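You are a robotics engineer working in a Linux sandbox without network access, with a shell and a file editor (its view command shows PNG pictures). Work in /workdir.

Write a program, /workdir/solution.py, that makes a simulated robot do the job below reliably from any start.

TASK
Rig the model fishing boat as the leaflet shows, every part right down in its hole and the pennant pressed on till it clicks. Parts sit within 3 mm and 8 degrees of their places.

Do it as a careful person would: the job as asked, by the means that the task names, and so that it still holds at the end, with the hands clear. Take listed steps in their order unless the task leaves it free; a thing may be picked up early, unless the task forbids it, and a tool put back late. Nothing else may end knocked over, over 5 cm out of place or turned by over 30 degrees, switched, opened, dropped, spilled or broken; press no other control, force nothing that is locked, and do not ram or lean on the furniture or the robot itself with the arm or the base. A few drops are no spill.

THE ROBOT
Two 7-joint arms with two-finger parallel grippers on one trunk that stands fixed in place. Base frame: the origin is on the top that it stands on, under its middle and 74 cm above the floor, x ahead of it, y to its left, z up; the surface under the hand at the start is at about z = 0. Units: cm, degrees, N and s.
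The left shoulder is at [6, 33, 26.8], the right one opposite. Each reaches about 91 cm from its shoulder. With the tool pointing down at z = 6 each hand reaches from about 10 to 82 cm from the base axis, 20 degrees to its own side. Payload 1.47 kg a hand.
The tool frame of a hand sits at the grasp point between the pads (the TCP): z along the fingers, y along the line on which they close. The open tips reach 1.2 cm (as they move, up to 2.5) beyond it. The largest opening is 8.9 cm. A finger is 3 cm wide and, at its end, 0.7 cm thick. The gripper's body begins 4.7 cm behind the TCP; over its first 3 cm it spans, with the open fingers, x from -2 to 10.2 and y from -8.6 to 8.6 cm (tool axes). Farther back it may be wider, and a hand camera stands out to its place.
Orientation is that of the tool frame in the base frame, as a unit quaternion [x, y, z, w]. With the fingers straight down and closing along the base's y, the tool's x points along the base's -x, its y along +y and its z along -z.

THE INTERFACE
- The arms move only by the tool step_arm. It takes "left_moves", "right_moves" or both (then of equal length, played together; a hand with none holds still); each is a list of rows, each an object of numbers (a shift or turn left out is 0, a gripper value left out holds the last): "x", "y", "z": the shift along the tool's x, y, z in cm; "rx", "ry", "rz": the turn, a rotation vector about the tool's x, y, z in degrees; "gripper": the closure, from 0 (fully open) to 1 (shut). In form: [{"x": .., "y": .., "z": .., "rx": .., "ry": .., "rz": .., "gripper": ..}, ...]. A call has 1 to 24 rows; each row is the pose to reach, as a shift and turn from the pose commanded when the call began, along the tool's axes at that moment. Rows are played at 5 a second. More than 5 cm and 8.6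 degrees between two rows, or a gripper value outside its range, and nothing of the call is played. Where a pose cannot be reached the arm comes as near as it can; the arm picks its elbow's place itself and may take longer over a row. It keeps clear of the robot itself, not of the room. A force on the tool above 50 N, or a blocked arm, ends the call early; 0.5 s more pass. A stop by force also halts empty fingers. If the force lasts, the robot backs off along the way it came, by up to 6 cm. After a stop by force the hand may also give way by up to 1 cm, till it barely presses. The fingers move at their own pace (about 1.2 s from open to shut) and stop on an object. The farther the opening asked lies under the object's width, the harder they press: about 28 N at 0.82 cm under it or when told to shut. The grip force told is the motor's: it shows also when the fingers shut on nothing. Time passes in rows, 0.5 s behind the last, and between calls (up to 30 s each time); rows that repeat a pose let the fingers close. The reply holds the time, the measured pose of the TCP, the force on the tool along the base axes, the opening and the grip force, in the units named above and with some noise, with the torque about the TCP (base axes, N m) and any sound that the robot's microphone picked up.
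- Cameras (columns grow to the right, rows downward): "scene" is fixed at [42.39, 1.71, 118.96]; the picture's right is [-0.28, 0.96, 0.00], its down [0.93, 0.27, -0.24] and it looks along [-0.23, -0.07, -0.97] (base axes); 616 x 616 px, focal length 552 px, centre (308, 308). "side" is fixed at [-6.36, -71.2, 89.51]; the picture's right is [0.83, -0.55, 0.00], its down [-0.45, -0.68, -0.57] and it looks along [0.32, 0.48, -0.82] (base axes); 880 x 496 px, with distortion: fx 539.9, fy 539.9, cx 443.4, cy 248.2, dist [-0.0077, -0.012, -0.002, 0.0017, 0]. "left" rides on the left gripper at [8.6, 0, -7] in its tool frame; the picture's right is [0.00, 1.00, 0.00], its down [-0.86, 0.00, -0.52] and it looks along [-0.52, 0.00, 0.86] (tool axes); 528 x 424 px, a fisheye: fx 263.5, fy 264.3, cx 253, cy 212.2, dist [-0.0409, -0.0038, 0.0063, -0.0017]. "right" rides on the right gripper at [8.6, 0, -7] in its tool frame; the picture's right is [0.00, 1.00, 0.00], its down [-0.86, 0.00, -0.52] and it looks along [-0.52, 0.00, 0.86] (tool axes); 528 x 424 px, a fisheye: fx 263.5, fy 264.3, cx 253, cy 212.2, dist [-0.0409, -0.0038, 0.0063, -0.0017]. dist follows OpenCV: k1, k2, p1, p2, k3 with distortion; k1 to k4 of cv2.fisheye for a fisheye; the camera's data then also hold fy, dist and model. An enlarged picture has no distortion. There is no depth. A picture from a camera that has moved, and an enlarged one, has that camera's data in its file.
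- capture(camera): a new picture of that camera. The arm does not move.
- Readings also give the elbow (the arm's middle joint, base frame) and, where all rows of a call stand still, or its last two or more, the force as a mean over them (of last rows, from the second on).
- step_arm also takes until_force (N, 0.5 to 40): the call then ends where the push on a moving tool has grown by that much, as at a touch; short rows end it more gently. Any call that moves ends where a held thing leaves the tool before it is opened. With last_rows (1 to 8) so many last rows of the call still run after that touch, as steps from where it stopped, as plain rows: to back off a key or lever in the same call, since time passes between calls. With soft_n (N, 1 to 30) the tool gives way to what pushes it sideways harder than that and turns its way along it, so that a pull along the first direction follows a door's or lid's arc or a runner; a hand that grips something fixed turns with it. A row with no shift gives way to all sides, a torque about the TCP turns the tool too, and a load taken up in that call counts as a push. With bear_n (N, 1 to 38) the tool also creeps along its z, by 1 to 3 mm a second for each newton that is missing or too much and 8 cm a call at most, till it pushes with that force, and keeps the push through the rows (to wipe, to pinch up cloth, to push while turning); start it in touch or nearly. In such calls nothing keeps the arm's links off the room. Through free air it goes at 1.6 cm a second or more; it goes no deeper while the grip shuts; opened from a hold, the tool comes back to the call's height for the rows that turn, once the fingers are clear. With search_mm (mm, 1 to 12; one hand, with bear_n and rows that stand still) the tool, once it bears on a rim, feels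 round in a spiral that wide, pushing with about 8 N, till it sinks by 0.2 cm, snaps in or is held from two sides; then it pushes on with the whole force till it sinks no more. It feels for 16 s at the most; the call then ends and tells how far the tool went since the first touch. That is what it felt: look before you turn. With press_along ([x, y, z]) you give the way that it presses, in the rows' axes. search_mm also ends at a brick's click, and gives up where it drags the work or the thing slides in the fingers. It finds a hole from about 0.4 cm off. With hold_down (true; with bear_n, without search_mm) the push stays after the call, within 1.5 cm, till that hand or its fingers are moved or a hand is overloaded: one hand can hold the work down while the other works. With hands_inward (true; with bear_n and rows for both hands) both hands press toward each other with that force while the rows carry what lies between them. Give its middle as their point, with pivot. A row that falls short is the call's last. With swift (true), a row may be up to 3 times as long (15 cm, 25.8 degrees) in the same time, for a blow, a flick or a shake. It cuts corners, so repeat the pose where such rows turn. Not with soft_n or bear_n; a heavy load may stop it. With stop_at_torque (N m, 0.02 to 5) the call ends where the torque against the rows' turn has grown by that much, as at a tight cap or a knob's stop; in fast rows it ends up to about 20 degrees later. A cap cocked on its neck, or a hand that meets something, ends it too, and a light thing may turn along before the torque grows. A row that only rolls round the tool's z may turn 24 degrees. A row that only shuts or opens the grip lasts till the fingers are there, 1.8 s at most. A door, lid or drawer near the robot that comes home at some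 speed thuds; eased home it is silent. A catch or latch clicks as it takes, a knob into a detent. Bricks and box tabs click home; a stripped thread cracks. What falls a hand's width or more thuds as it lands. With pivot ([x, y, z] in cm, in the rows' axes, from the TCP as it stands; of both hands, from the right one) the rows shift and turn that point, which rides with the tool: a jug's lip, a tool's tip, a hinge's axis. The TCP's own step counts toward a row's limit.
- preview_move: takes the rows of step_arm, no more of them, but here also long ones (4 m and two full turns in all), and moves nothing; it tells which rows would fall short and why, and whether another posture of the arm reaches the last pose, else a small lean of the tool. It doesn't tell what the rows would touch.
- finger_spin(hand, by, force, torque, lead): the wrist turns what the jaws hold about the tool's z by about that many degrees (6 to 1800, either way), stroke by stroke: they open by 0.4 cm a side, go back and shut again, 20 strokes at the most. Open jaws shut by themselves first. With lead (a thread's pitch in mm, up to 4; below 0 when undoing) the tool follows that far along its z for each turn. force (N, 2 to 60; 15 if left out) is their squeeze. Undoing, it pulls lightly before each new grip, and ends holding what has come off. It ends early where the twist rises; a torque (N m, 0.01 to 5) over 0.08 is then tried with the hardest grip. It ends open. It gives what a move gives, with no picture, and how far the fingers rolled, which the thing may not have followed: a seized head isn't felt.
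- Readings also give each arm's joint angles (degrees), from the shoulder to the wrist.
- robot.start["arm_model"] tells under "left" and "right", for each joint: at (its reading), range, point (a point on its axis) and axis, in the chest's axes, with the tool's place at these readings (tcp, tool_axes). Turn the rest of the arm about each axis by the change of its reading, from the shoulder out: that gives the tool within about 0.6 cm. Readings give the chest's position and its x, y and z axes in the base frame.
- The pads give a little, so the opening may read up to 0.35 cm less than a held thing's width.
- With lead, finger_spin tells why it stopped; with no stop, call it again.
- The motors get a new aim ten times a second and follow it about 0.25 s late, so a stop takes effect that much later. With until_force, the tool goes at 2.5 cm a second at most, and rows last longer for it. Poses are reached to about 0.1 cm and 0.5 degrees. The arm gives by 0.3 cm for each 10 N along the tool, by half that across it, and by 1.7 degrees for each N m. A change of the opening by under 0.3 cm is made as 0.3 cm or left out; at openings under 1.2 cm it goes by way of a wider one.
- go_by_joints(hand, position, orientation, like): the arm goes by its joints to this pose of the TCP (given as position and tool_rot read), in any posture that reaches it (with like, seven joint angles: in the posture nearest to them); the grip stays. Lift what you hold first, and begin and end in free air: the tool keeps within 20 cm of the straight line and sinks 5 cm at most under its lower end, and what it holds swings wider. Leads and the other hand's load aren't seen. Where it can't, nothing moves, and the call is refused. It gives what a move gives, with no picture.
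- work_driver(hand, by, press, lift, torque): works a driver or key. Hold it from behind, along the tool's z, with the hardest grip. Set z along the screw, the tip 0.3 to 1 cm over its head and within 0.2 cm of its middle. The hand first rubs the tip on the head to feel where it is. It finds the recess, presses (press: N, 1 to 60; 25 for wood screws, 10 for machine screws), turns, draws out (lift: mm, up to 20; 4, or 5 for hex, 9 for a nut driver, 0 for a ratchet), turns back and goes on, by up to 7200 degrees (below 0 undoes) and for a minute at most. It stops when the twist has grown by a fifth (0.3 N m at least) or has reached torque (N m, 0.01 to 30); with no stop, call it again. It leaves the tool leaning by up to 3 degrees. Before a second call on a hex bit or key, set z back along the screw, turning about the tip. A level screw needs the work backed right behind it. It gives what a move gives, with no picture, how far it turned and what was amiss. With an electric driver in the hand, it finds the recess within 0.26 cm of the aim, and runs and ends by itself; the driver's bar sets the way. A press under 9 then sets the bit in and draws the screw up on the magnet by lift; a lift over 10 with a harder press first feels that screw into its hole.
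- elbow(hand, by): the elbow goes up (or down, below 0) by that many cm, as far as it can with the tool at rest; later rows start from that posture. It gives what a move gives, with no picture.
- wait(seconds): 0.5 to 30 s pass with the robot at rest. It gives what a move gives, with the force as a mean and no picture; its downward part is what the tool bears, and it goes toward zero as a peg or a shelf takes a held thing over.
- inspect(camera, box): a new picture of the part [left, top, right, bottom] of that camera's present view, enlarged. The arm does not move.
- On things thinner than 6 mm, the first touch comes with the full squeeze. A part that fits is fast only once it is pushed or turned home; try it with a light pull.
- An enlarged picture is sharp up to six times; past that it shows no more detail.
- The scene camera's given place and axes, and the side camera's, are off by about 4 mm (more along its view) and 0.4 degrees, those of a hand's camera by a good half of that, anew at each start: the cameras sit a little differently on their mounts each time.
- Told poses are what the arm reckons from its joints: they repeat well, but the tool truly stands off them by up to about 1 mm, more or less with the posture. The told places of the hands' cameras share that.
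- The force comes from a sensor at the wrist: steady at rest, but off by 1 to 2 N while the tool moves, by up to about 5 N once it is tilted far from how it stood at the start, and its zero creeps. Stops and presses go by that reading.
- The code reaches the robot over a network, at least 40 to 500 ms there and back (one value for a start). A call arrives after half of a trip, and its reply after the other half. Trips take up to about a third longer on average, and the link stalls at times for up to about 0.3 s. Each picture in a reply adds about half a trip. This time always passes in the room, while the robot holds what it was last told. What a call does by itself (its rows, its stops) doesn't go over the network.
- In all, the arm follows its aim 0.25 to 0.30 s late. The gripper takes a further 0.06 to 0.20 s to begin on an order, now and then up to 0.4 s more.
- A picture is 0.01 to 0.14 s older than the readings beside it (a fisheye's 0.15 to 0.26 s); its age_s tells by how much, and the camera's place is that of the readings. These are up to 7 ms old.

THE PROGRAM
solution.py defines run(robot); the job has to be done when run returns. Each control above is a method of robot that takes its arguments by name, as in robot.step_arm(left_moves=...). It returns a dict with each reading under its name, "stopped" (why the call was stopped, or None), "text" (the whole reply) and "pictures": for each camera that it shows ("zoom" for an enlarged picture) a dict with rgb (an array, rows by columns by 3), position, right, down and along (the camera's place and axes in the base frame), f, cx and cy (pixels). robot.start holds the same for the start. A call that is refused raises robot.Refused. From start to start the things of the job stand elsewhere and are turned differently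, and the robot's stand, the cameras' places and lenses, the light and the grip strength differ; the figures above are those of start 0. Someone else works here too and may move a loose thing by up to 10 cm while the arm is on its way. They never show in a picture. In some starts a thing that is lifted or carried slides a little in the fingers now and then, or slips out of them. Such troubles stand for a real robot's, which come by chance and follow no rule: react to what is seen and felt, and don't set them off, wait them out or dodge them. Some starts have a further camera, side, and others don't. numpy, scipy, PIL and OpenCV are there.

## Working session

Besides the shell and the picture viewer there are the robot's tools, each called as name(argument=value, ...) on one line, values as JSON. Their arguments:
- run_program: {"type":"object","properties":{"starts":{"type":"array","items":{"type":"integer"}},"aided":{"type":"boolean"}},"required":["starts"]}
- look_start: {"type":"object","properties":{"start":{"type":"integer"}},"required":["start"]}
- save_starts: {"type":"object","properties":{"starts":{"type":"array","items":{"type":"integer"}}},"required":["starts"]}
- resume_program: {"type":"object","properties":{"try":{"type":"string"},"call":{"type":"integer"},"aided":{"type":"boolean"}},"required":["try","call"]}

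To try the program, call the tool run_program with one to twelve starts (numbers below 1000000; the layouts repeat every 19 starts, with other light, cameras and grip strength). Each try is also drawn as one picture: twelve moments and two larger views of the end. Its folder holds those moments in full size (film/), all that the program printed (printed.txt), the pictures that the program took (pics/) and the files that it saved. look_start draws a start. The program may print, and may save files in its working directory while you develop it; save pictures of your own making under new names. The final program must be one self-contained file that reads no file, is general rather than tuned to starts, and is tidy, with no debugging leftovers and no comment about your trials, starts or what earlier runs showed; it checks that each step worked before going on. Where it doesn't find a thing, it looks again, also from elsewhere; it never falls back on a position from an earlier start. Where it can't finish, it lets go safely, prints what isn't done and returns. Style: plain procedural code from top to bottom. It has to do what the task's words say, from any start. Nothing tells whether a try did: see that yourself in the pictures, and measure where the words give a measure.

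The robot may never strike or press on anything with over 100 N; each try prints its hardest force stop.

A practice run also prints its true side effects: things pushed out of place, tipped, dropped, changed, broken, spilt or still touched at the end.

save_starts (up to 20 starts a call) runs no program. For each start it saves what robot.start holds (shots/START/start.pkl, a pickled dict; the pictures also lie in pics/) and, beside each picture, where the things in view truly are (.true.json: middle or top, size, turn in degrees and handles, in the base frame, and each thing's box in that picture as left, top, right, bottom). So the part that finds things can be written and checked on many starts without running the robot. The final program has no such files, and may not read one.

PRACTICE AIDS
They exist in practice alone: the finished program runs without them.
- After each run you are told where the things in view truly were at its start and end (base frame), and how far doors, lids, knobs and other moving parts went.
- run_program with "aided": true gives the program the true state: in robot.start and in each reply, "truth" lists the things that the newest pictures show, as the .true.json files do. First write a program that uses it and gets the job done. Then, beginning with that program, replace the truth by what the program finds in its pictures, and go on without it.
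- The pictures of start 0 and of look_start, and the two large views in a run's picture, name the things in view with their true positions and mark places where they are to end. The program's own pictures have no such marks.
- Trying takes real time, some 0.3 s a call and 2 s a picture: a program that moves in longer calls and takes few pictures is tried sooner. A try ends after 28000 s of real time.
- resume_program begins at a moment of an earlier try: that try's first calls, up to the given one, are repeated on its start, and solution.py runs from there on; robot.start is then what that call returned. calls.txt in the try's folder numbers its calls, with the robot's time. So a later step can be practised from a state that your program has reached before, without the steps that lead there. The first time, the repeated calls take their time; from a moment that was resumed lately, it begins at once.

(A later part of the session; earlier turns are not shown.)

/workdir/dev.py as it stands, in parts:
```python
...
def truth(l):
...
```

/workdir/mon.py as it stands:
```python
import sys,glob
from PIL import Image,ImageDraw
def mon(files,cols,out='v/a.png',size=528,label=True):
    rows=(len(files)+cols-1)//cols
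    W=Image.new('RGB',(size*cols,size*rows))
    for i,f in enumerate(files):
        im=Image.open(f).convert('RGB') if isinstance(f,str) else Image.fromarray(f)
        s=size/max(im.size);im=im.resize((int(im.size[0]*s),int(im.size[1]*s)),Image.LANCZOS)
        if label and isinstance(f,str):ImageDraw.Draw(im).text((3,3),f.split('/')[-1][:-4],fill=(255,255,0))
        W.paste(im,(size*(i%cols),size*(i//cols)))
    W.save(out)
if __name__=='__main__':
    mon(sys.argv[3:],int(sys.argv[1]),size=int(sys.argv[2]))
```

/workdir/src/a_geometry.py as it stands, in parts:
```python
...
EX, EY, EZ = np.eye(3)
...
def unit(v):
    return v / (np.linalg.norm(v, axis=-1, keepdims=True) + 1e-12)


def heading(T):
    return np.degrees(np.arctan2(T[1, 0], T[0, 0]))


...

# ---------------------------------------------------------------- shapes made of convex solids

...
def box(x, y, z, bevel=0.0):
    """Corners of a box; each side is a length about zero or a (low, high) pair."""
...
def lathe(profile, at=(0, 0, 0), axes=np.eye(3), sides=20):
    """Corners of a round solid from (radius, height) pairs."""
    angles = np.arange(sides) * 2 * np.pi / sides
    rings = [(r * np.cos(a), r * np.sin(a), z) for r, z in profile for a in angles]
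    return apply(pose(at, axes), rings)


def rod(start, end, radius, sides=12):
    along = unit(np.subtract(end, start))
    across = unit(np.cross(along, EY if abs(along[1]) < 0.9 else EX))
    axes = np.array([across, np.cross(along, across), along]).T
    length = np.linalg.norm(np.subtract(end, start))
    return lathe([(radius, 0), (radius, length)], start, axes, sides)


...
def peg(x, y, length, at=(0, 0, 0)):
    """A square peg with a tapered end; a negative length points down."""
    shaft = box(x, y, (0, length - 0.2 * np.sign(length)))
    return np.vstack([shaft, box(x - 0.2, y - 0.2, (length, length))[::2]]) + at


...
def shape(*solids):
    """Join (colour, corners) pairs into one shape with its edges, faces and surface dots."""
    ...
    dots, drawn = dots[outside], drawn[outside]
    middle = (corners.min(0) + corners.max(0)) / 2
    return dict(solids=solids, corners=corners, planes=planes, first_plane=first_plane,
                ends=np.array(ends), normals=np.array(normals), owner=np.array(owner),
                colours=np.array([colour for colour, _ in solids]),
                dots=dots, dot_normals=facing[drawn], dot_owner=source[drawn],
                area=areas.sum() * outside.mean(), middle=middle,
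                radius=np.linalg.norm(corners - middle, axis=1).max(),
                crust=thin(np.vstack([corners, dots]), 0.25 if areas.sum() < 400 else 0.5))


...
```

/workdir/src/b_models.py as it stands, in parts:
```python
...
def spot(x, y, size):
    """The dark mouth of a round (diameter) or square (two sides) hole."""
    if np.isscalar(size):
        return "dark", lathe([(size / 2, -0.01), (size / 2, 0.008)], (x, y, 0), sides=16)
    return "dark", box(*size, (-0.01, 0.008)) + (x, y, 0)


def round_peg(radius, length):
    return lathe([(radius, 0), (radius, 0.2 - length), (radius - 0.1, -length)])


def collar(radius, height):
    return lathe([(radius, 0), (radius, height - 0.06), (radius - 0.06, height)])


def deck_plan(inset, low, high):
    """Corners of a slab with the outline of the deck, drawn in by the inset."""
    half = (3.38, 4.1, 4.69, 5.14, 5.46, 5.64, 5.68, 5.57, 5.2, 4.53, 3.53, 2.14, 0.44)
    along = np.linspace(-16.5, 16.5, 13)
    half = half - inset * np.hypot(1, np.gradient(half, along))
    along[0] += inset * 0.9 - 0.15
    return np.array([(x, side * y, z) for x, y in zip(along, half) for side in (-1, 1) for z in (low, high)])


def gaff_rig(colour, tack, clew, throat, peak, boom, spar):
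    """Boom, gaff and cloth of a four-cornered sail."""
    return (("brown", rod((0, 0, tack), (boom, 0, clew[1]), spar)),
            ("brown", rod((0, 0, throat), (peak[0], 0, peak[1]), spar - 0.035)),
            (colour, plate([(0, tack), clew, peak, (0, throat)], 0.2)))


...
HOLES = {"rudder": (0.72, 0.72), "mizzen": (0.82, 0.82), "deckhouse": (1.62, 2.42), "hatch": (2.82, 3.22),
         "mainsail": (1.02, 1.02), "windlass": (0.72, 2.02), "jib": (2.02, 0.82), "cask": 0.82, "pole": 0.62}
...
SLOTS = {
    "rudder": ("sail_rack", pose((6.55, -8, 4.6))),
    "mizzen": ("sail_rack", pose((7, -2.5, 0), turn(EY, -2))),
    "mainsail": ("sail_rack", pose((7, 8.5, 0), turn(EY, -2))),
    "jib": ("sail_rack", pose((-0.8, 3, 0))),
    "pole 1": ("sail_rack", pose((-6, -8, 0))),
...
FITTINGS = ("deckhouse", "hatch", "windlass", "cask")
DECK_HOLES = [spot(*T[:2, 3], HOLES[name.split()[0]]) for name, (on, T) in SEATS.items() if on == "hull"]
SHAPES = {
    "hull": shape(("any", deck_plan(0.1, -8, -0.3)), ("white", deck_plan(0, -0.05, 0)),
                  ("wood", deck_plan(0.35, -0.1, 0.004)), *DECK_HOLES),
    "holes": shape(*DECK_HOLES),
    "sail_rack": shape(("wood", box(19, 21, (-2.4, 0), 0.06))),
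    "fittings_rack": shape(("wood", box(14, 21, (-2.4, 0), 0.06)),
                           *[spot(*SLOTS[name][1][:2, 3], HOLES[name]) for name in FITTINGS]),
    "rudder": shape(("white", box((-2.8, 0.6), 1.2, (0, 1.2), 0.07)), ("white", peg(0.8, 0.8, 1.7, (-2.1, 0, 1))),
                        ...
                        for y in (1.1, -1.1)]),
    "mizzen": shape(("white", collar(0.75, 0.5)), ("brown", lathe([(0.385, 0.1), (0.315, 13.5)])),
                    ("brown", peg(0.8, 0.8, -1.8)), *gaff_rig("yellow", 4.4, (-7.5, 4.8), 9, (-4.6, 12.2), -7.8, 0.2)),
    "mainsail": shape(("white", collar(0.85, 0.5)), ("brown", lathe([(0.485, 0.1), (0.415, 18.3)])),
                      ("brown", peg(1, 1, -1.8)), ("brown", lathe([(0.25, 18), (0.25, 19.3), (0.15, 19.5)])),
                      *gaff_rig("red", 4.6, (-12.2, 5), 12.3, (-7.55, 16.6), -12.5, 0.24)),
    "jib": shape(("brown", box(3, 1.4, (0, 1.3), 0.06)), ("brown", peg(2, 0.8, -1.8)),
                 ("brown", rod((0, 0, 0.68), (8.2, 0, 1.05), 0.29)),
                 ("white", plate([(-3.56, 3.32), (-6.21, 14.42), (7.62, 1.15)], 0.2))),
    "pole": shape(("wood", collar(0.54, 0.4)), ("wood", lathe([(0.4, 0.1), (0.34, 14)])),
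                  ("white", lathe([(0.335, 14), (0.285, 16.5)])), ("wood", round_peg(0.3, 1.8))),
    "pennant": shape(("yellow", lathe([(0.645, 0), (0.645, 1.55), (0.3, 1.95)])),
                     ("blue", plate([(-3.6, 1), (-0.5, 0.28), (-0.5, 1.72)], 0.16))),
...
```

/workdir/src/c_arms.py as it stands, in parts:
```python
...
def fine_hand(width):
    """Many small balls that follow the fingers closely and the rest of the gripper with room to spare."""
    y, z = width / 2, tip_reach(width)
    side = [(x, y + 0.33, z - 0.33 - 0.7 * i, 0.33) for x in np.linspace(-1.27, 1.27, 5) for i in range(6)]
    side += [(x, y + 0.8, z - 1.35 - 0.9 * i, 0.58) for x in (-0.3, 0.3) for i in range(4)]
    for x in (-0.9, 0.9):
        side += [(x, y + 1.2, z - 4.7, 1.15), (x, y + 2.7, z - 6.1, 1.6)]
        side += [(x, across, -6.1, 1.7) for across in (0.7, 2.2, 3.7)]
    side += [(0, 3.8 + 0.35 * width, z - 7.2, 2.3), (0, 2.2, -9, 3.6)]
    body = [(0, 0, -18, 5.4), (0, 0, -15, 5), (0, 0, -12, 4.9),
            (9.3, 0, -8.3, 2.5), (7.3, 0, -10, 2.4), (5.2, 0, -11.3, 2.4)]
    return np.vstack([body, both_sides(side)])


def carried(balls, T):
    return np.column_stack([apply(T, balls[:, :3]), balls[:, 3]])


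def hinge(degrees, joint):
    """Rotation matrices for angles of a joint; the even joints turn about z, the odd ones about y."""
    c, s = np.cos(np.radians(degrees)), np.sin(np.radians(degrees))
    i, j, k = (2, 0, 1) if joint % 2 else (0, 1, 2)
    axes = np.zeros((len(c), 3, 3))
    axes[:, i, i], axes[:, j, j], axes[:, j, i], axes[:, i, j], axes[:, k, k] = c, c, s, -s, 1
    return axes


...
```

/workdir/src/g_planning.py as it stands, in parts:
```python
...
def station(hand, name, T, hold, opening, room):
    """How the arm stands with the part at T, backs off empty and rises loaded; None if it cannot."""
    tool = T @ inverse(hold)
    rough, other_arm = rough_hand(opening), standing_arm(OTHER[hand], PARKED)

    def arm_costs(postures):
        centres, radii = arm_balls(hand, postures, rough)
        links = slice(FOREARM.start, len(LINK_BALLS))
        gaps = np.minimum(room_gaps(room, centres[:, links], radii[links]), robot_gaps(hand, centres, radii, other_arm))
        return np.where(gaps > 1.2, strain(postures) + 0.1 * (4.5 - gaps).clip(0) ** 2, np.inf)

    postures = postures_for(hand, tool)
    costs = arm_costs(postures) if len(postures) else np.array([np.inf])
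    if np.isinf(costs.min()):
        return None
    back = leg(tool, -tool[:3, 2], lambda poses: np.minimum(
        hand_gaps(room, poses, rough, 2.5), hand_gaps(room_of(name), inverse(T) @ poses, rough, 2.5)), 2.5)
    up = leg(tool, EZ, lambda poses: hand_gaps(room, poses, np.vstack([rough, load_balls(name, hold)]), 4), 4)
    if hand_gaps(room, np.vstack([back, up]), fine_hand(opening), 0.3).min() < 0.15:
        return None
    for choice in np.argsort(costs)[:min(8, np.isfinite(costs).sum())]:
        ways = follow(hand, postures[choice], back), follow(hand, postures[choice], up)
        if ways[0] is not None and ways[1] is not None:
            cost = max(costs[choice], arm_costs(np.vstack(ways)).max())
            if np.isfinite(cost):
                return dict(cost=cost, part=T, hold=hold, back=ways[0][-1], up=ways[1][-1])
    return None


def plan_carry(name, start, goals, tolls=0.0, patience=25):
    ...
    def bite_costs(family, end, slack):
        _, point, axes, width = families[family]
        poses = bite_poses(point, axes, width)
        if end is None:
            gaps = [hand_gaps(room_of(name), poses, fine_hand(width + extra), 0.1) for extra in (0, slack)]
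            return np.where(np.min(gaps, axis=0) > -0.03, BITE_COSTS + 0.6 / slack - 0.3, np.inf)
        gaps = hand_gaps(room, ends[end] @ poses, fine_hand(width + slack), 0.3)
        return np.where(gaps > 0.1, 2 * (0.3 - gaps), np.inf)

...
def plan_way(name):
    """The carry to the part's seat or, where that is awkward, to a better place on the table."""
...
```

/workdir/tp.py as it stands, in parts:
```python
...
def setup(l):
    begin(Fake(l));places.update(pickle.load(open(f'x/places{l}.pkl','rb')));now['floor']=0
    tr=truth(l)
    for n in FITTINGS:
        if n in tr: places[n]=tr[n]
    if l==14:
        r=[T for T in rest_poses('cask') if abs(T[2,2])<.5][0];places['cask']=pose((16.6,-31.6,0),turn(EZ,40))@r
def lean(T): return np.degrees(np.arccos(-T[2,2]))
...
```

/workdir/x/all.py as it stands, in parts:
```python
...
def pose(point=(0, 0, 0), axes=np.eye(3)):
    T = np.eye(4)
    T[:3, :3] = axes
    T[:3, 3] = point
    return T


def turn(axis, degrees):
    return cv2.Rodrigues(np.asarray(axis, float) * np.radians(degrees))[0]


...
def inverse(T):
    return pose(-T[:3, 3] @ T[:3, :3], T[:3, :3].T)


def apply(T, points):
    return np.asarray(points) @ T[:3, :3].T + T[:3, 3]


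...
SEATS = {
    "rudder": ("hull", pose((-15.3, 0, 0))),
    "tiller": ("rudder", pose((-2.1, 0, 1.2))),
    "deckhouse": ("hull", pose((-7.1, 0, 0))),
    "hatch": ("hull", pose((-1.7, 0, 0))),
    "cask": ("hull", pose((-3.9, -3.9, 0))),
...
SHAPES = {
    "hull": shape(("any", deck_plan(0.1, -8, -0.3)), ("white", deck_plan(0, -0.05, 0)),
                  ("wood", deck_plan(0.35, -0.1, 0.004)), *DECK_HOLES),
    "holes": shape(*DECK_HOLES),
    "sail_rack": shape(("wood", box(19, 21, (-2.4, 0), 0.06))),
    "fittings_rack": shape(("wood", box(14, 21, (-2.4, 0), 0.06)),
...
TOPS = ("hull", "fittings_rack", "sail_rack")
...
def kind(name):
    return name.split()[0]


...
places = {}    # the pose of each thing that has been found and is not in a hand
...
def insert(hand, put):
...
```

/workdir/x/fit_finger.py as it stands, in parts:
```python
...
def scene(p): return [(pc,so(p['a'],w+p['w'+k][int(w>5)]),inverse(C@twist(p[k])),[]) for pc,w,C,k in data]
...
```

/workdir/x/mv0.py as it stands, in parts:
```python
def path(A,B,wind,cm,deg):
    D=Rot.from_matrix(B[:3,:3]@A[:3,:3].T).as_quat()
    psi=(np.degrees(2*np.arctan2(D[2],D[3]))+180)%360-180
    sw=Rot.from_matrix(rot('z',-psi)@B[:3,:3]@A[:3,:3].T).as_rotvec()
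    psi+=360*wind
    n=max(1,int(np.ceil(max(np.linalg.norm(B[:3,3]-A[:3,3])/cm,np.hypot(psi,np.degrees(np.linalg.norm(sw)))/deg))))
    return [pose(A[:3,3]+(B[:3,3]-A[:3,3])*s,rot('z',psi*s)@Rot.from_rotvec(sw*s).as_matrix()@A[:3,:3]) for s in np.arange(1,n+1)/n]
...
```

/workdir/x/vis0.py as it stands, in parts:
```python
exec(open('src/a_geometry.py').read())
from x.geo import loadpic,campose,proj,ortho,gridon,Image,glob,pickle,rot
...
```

```bash
cd /workdir && python3 - <<'E'
p='src/b_models.py';s=open(p).read()
a=s.index('def deck_plan(');b=s.index('def gaff_rig(')
s=s[:a]+'''def deck_plan(inset, *heights):
    """Corners round the outline of the deck, drawn in by the inset, at each of the heights."""
    half = (3.22, 3.93, 4.52, 4.98, 5.28, 5.46, 5.5, 5.39, 5.02, 4.35, 3.36, 1.95, 0.25)
    side = np.column_stack([np.linspace(-1, 1, 13) * (16.5 - inset), np.subtract(half, inset)])
    return np.array([(x, y, z) for z in heights for x, y in np.vstack([side, side[::-1] * (1, -1)])])


'''+s[b:]
s=s.replace('''    "hull": shape(("any", deck_plan(0.1, -8, -0.3)), ("white", deck_plan(0, -0.05, 0)),
                  ("wood", deck_plan(0.35, -0.1, 0.004)), *DECK_HOLES),
''','''    "hull": shape(("any", deck_plan(0, -8, -0.05)), ("wood", deck_plan(0.02, -0.1, 0)), *DECK_HOLES,
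                  *[("white", rod(a, b, 0.175, 6)) for a, b in zip(deck_plan(0, 0), deck_plan(0, 0, 0)[1:])]),
''')
s=s.replace('''    return lathe([(radius, 0), (radius, 0.2 - length), (radius - 0.1, -length)])''','''    return lathe([(radius, 0), (radius, 0.13 - length), (radius - 0.1, -length)])''')
s=s.replace('''*[spot(*SLOTS[name][1][:2, 3], HOLES[name]) for name in FITTINGS]),''','''*[spot(*SLOTS[name][1][:2, 3], HOLES[name]) for name in FITTINGS],
                           *[("any", peg(0.5, 0.5, 0.9, SLOTS[name][1][:3, 3])) for name in ("tiller", "pennant")]),''')
s=s.replace('lathe([(0.385, 0.1), (0.315, 13.5)])','lathe([(0.395, 0.1), (0.315, 13.5)])')
s=s.replace('lathe([(0.485, 0.1), (0.415, 18.3)])','lathe([(0.495, 0.1), (0.4, 18.3)])')
s=s.replace('box(3, 1.4, (0, 1.3), 0.06)','box(3, 1.34, (0, 1.3), 0.08)').replace('(7.62, 1.15)], 0.2)','(7.62, 1.15)], 0.22)')
s=s.replace('''shape(("wood", collar(0.54, 0.4)), ("wood", lathe([(0.4, 0.1), (0.34, 14)])),
                  ("white", lathe([(0.335, 14), (0.285, 16.5)]))''','''shape(("wood", collar(0.545, 0.45)), ("wood", lathe([(0.405, 0.1), (0.345, 13.5)])),
                  ("white", lathe([(0.345, 13.5), (0.28, 16.5)]))''')
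s=s.replace('lathe([(0.645, 0), (0.645, 1.55), (0.3, 1.95)])','lathe([(0.645, 0), (0.645, 1.58), (0.3, 1.9)])')
open(p,'w').write(s)
p='src/a_geometry.py';s=open(p).read()
s=s.replace('''    across = unit(np.cross(along, EY if abs(along[1]) < 0.9 else EX))''','''    across = unit(np.cross(along, EZ))''')
s=s.replace('length - 0.2 * np.sign(length)','length - 0.14 * np.sign(length)')
s=s.replace('0.25 if areas.sum() < 400 else 0.5','0.25 if areas.sum() < 2500 else 0.5')
a=s.index('def heading(');b=s.index('# ---------------------------------------------------------------- shapes made')
s=s[:a]+s[b:]
open(p,'w').write(s)
p='src/c_arms.py';s=open(p).read()
s=s.replace('''    side += [(x, y + 0.8, z - 1.35''','''    side += [(x, y + out, z - 0.12, 0.17) for x in (-1.48, 1.48) for out in (0.1, 0.58)]
    side += [(x, y + 0.8, z - 1.35''')
a=s.index('def carried(');b=s.index('def hinge(')
s=s[:a]+s[b:]
open(p,'w').write(s)
p='src/g_planning.py';s=open(p).read()
s=s.replace('''fine_hand(width + slack), 0.3)
        return np.where(gaps > 0.1, 2 * (0.3 - gaps), np.inf)''','''fine_hand(width + slack), 0.35)
        return np.where(gaps > 0.14, 20 * (0.35 - gaps) ** 2, np.inf)''')
s=s.replace("np.min(gaps, axis=0) > -0.03","np.min(gaps, axis=0) > -0.08")
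open(p,'w').write(s)
E
grep -n "heading(\|blend(\|carried(" *.py src/*.py | head; cat two.sh tp.py; time sh two.sh tp.py 2>&1 | cut -c1-220
```

```text
solution.py:56:def heading(T):
solution.py:60:def blend(A, B, share):
solution.py:413:def carried(balls, T):
python3 $1 "range(0,19,2)" > v/o1.txt 2>&1 & python3 $1 "range(1,19,2)" > v/o2.txt 2>&1; wait; cat v/o1.txt v/o2.txt
from dev import *
import sys
def setup(l):
    begin(Fake(l));places.update(pickle.load(open(f'x/places{l}.pkl','rb')));now['floor']=0
    tr=truth(l)
    for n in FITTINGS:
        if n in tr: places[n]=tr[n]
    if l==14:
        r=[T for T in rest_poses('cask') if abs(T[2,2])<.5][0];places['cask']=pose((16.6,-31.6,0),turn(EZ,40))@r
def lean(T): return np.degrees(np.arccos(-T[2,2]))
if __name__=='__main__':
  for l in eval(sys.argv[1]):
    setup(l);s=f'L{l}';T0=time.time()
    for n,(on,seat) in SEATS.items():
        t0=time.time()
        p=plan_carry(n,places[n],[places[on]@seat@S for S in same_turns(n)])
        if p is None: s+=f' | {n} NONE {time.time()-t0:.0f}s'
        else:
            H=inverse(p['hold'])
            s+=f" | {n[:4]} {p['hand'][0]} {p['cost']:.1f} {lean(p['pick']['part']@H):.0f}/{lean(p['put']['part']@H):.0f} w{p['width']}"
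        places[n]=places[on]@seat
    print(s,f'{time.time()-T0:.0f}s',flush=True)
Traceback (most recent call last):
  File "/workdir/tp.py", line 19, in <module>
    H=inverse(p['hold'])
              ~^^^^^^^^
KeyError: 'hold'
Traceback (most recent call last):
  File "/workdir/tp.py", line 19, in <module>
    H=inverse(p['hold'])
              ~^^^^^^^^
KeyError: 'hold'
real	0m1.754s
user	0m2.948s
sys	0m0.333s
```

```bash
cd /workdir && python3 - <<'E'
s=open('tp.py').read()
s=s.replace("p['hold']","p['pick']['hold']").replace("        else:\n","        elif p['cost']>2.6:\n").replace("    tr=truth(l)\n","    tr=truth(l)\n    for n,z in zip(TOPS,(8,2.4,2.4)):places[n]=pose(np.r_[places[n][:2,3],z],turn(EZ,np.degrees(np.arctan2(places[n][1,0],places[n][0,0]))))\n    places.update({n:places[r]@T for n,(r,T) in SLOTS.items() if n not in FITTINGS})\n")
open('tp.py','w').write(s)
E
time sh two.sh tp.py 2>&1 | cut -c1-220
```

```text
L0 | rudd r 2.7 0/0 w3.4 | penn l 2.6 15/15 w1.29 7s
L2 | wind r 3.7 0/0 w3.6 9s
L4 | rudd r 3.3 15/15 w3.4 | deckhouse NONE 0s 9s
L6 | hatch NONE 1s 12s
L8 | rudd r 3.1 45/45 w1.2 8s
L10 | jib l 7.5 90/90 w0.2 8s
L12 8s
L14 | rudd l 3.2 15/15 w3.4 | cask NONE 0s 6s
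L16 9s
L18 | rudd l 2.9 15/15 w3.4 11s
L1 | rudd l 3.7 15/15 w3.4 | deck l 4.2 10/75 w4 7s
L3 | rudd r 2.7 0/0 w3.4 | till r 2.9 0/0 w1.8 9s
L5 | rudd l 2.7 15/15 w3.4 | deckhouse NONE 0s 8s
L7 | rudd l 3.6 0/0 w3.4 9s
L9 | rudd l 2.6 0/0 w3.4 8s
L11 | rudd l 3.1 15/15 w3.4 12s
L13 | rudd l 2.7 0/0 w3.4 12s
L15 | rudd l 2.9 15/15 w3.4 13s
L17 11s
real	1m29.049s
user	2m55.325s
sys	0m0.213s
```

```bash
cd /workdir && sed -i 's/np.where(gaps > 0.14, 20 \* (0.35 - gaps) \*\* 2, np.inf)/np.where(gaps > 0.08, 20 * (0.35 - gaps) ** 2, np.inf)/; s/fine_hand(opening), 0.3).min() < 0.15/fine_hand(opening), 0.3).min() < 0.1/' src/g_planning.py && cat > t.py <<'E'
from tp import *
for l,n in ((6,'hatch'),(10,'jib')):
    setup(l)
    for k,(on,seat) in SEATS.items():
        if k==n:break
        places[k]=places[on]@seat
    p=plan_way(n);H=inverse(p['pick']['hold']);print(l,p['cost'],p['hand'],lean(p['pick']['part']@H),lean(p['put']['part']@H),p['width'],p['slack'],H[:3,3],p['put']['part'][:3,3])
    d={k:round(float(cKDTree(apply(T,SHAPES[kind(k)]['crust'])).query(apply(places[n],SHAPES[n]['crust']))[0].min()),1) for k,T in places.items() if k!=n};print({k:v for k,v in d.items() if v<8})
E
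python3 t.py; python3 - <<'E'
import sys;sys.path.insert(0,'/workdir')
from mon import mon
import cv2,glob
mon([cv2.imread(glob.glob(f'/workdir/shots/{l}/pics/*scene.png')[0])[...,::-1] for l in (6,10)],2,size=616)
E
```

```text
6 5.230495995920225 left 0.0 0.0 3.6 1.8 [-0.   -0.    3.02] [24.38 54.36  8.  ]
{'foot left': 2.8, 'fittings_rack': 3.7}
10 7.45354982513432 left 89.99999999999999 89.99999999999999 0.2 1.8 [0.84 0.   6.6 ] [ 6.48 20.44  8.  ]
{'sail_rack': 0.0, 'pole 2': 5.0}
```

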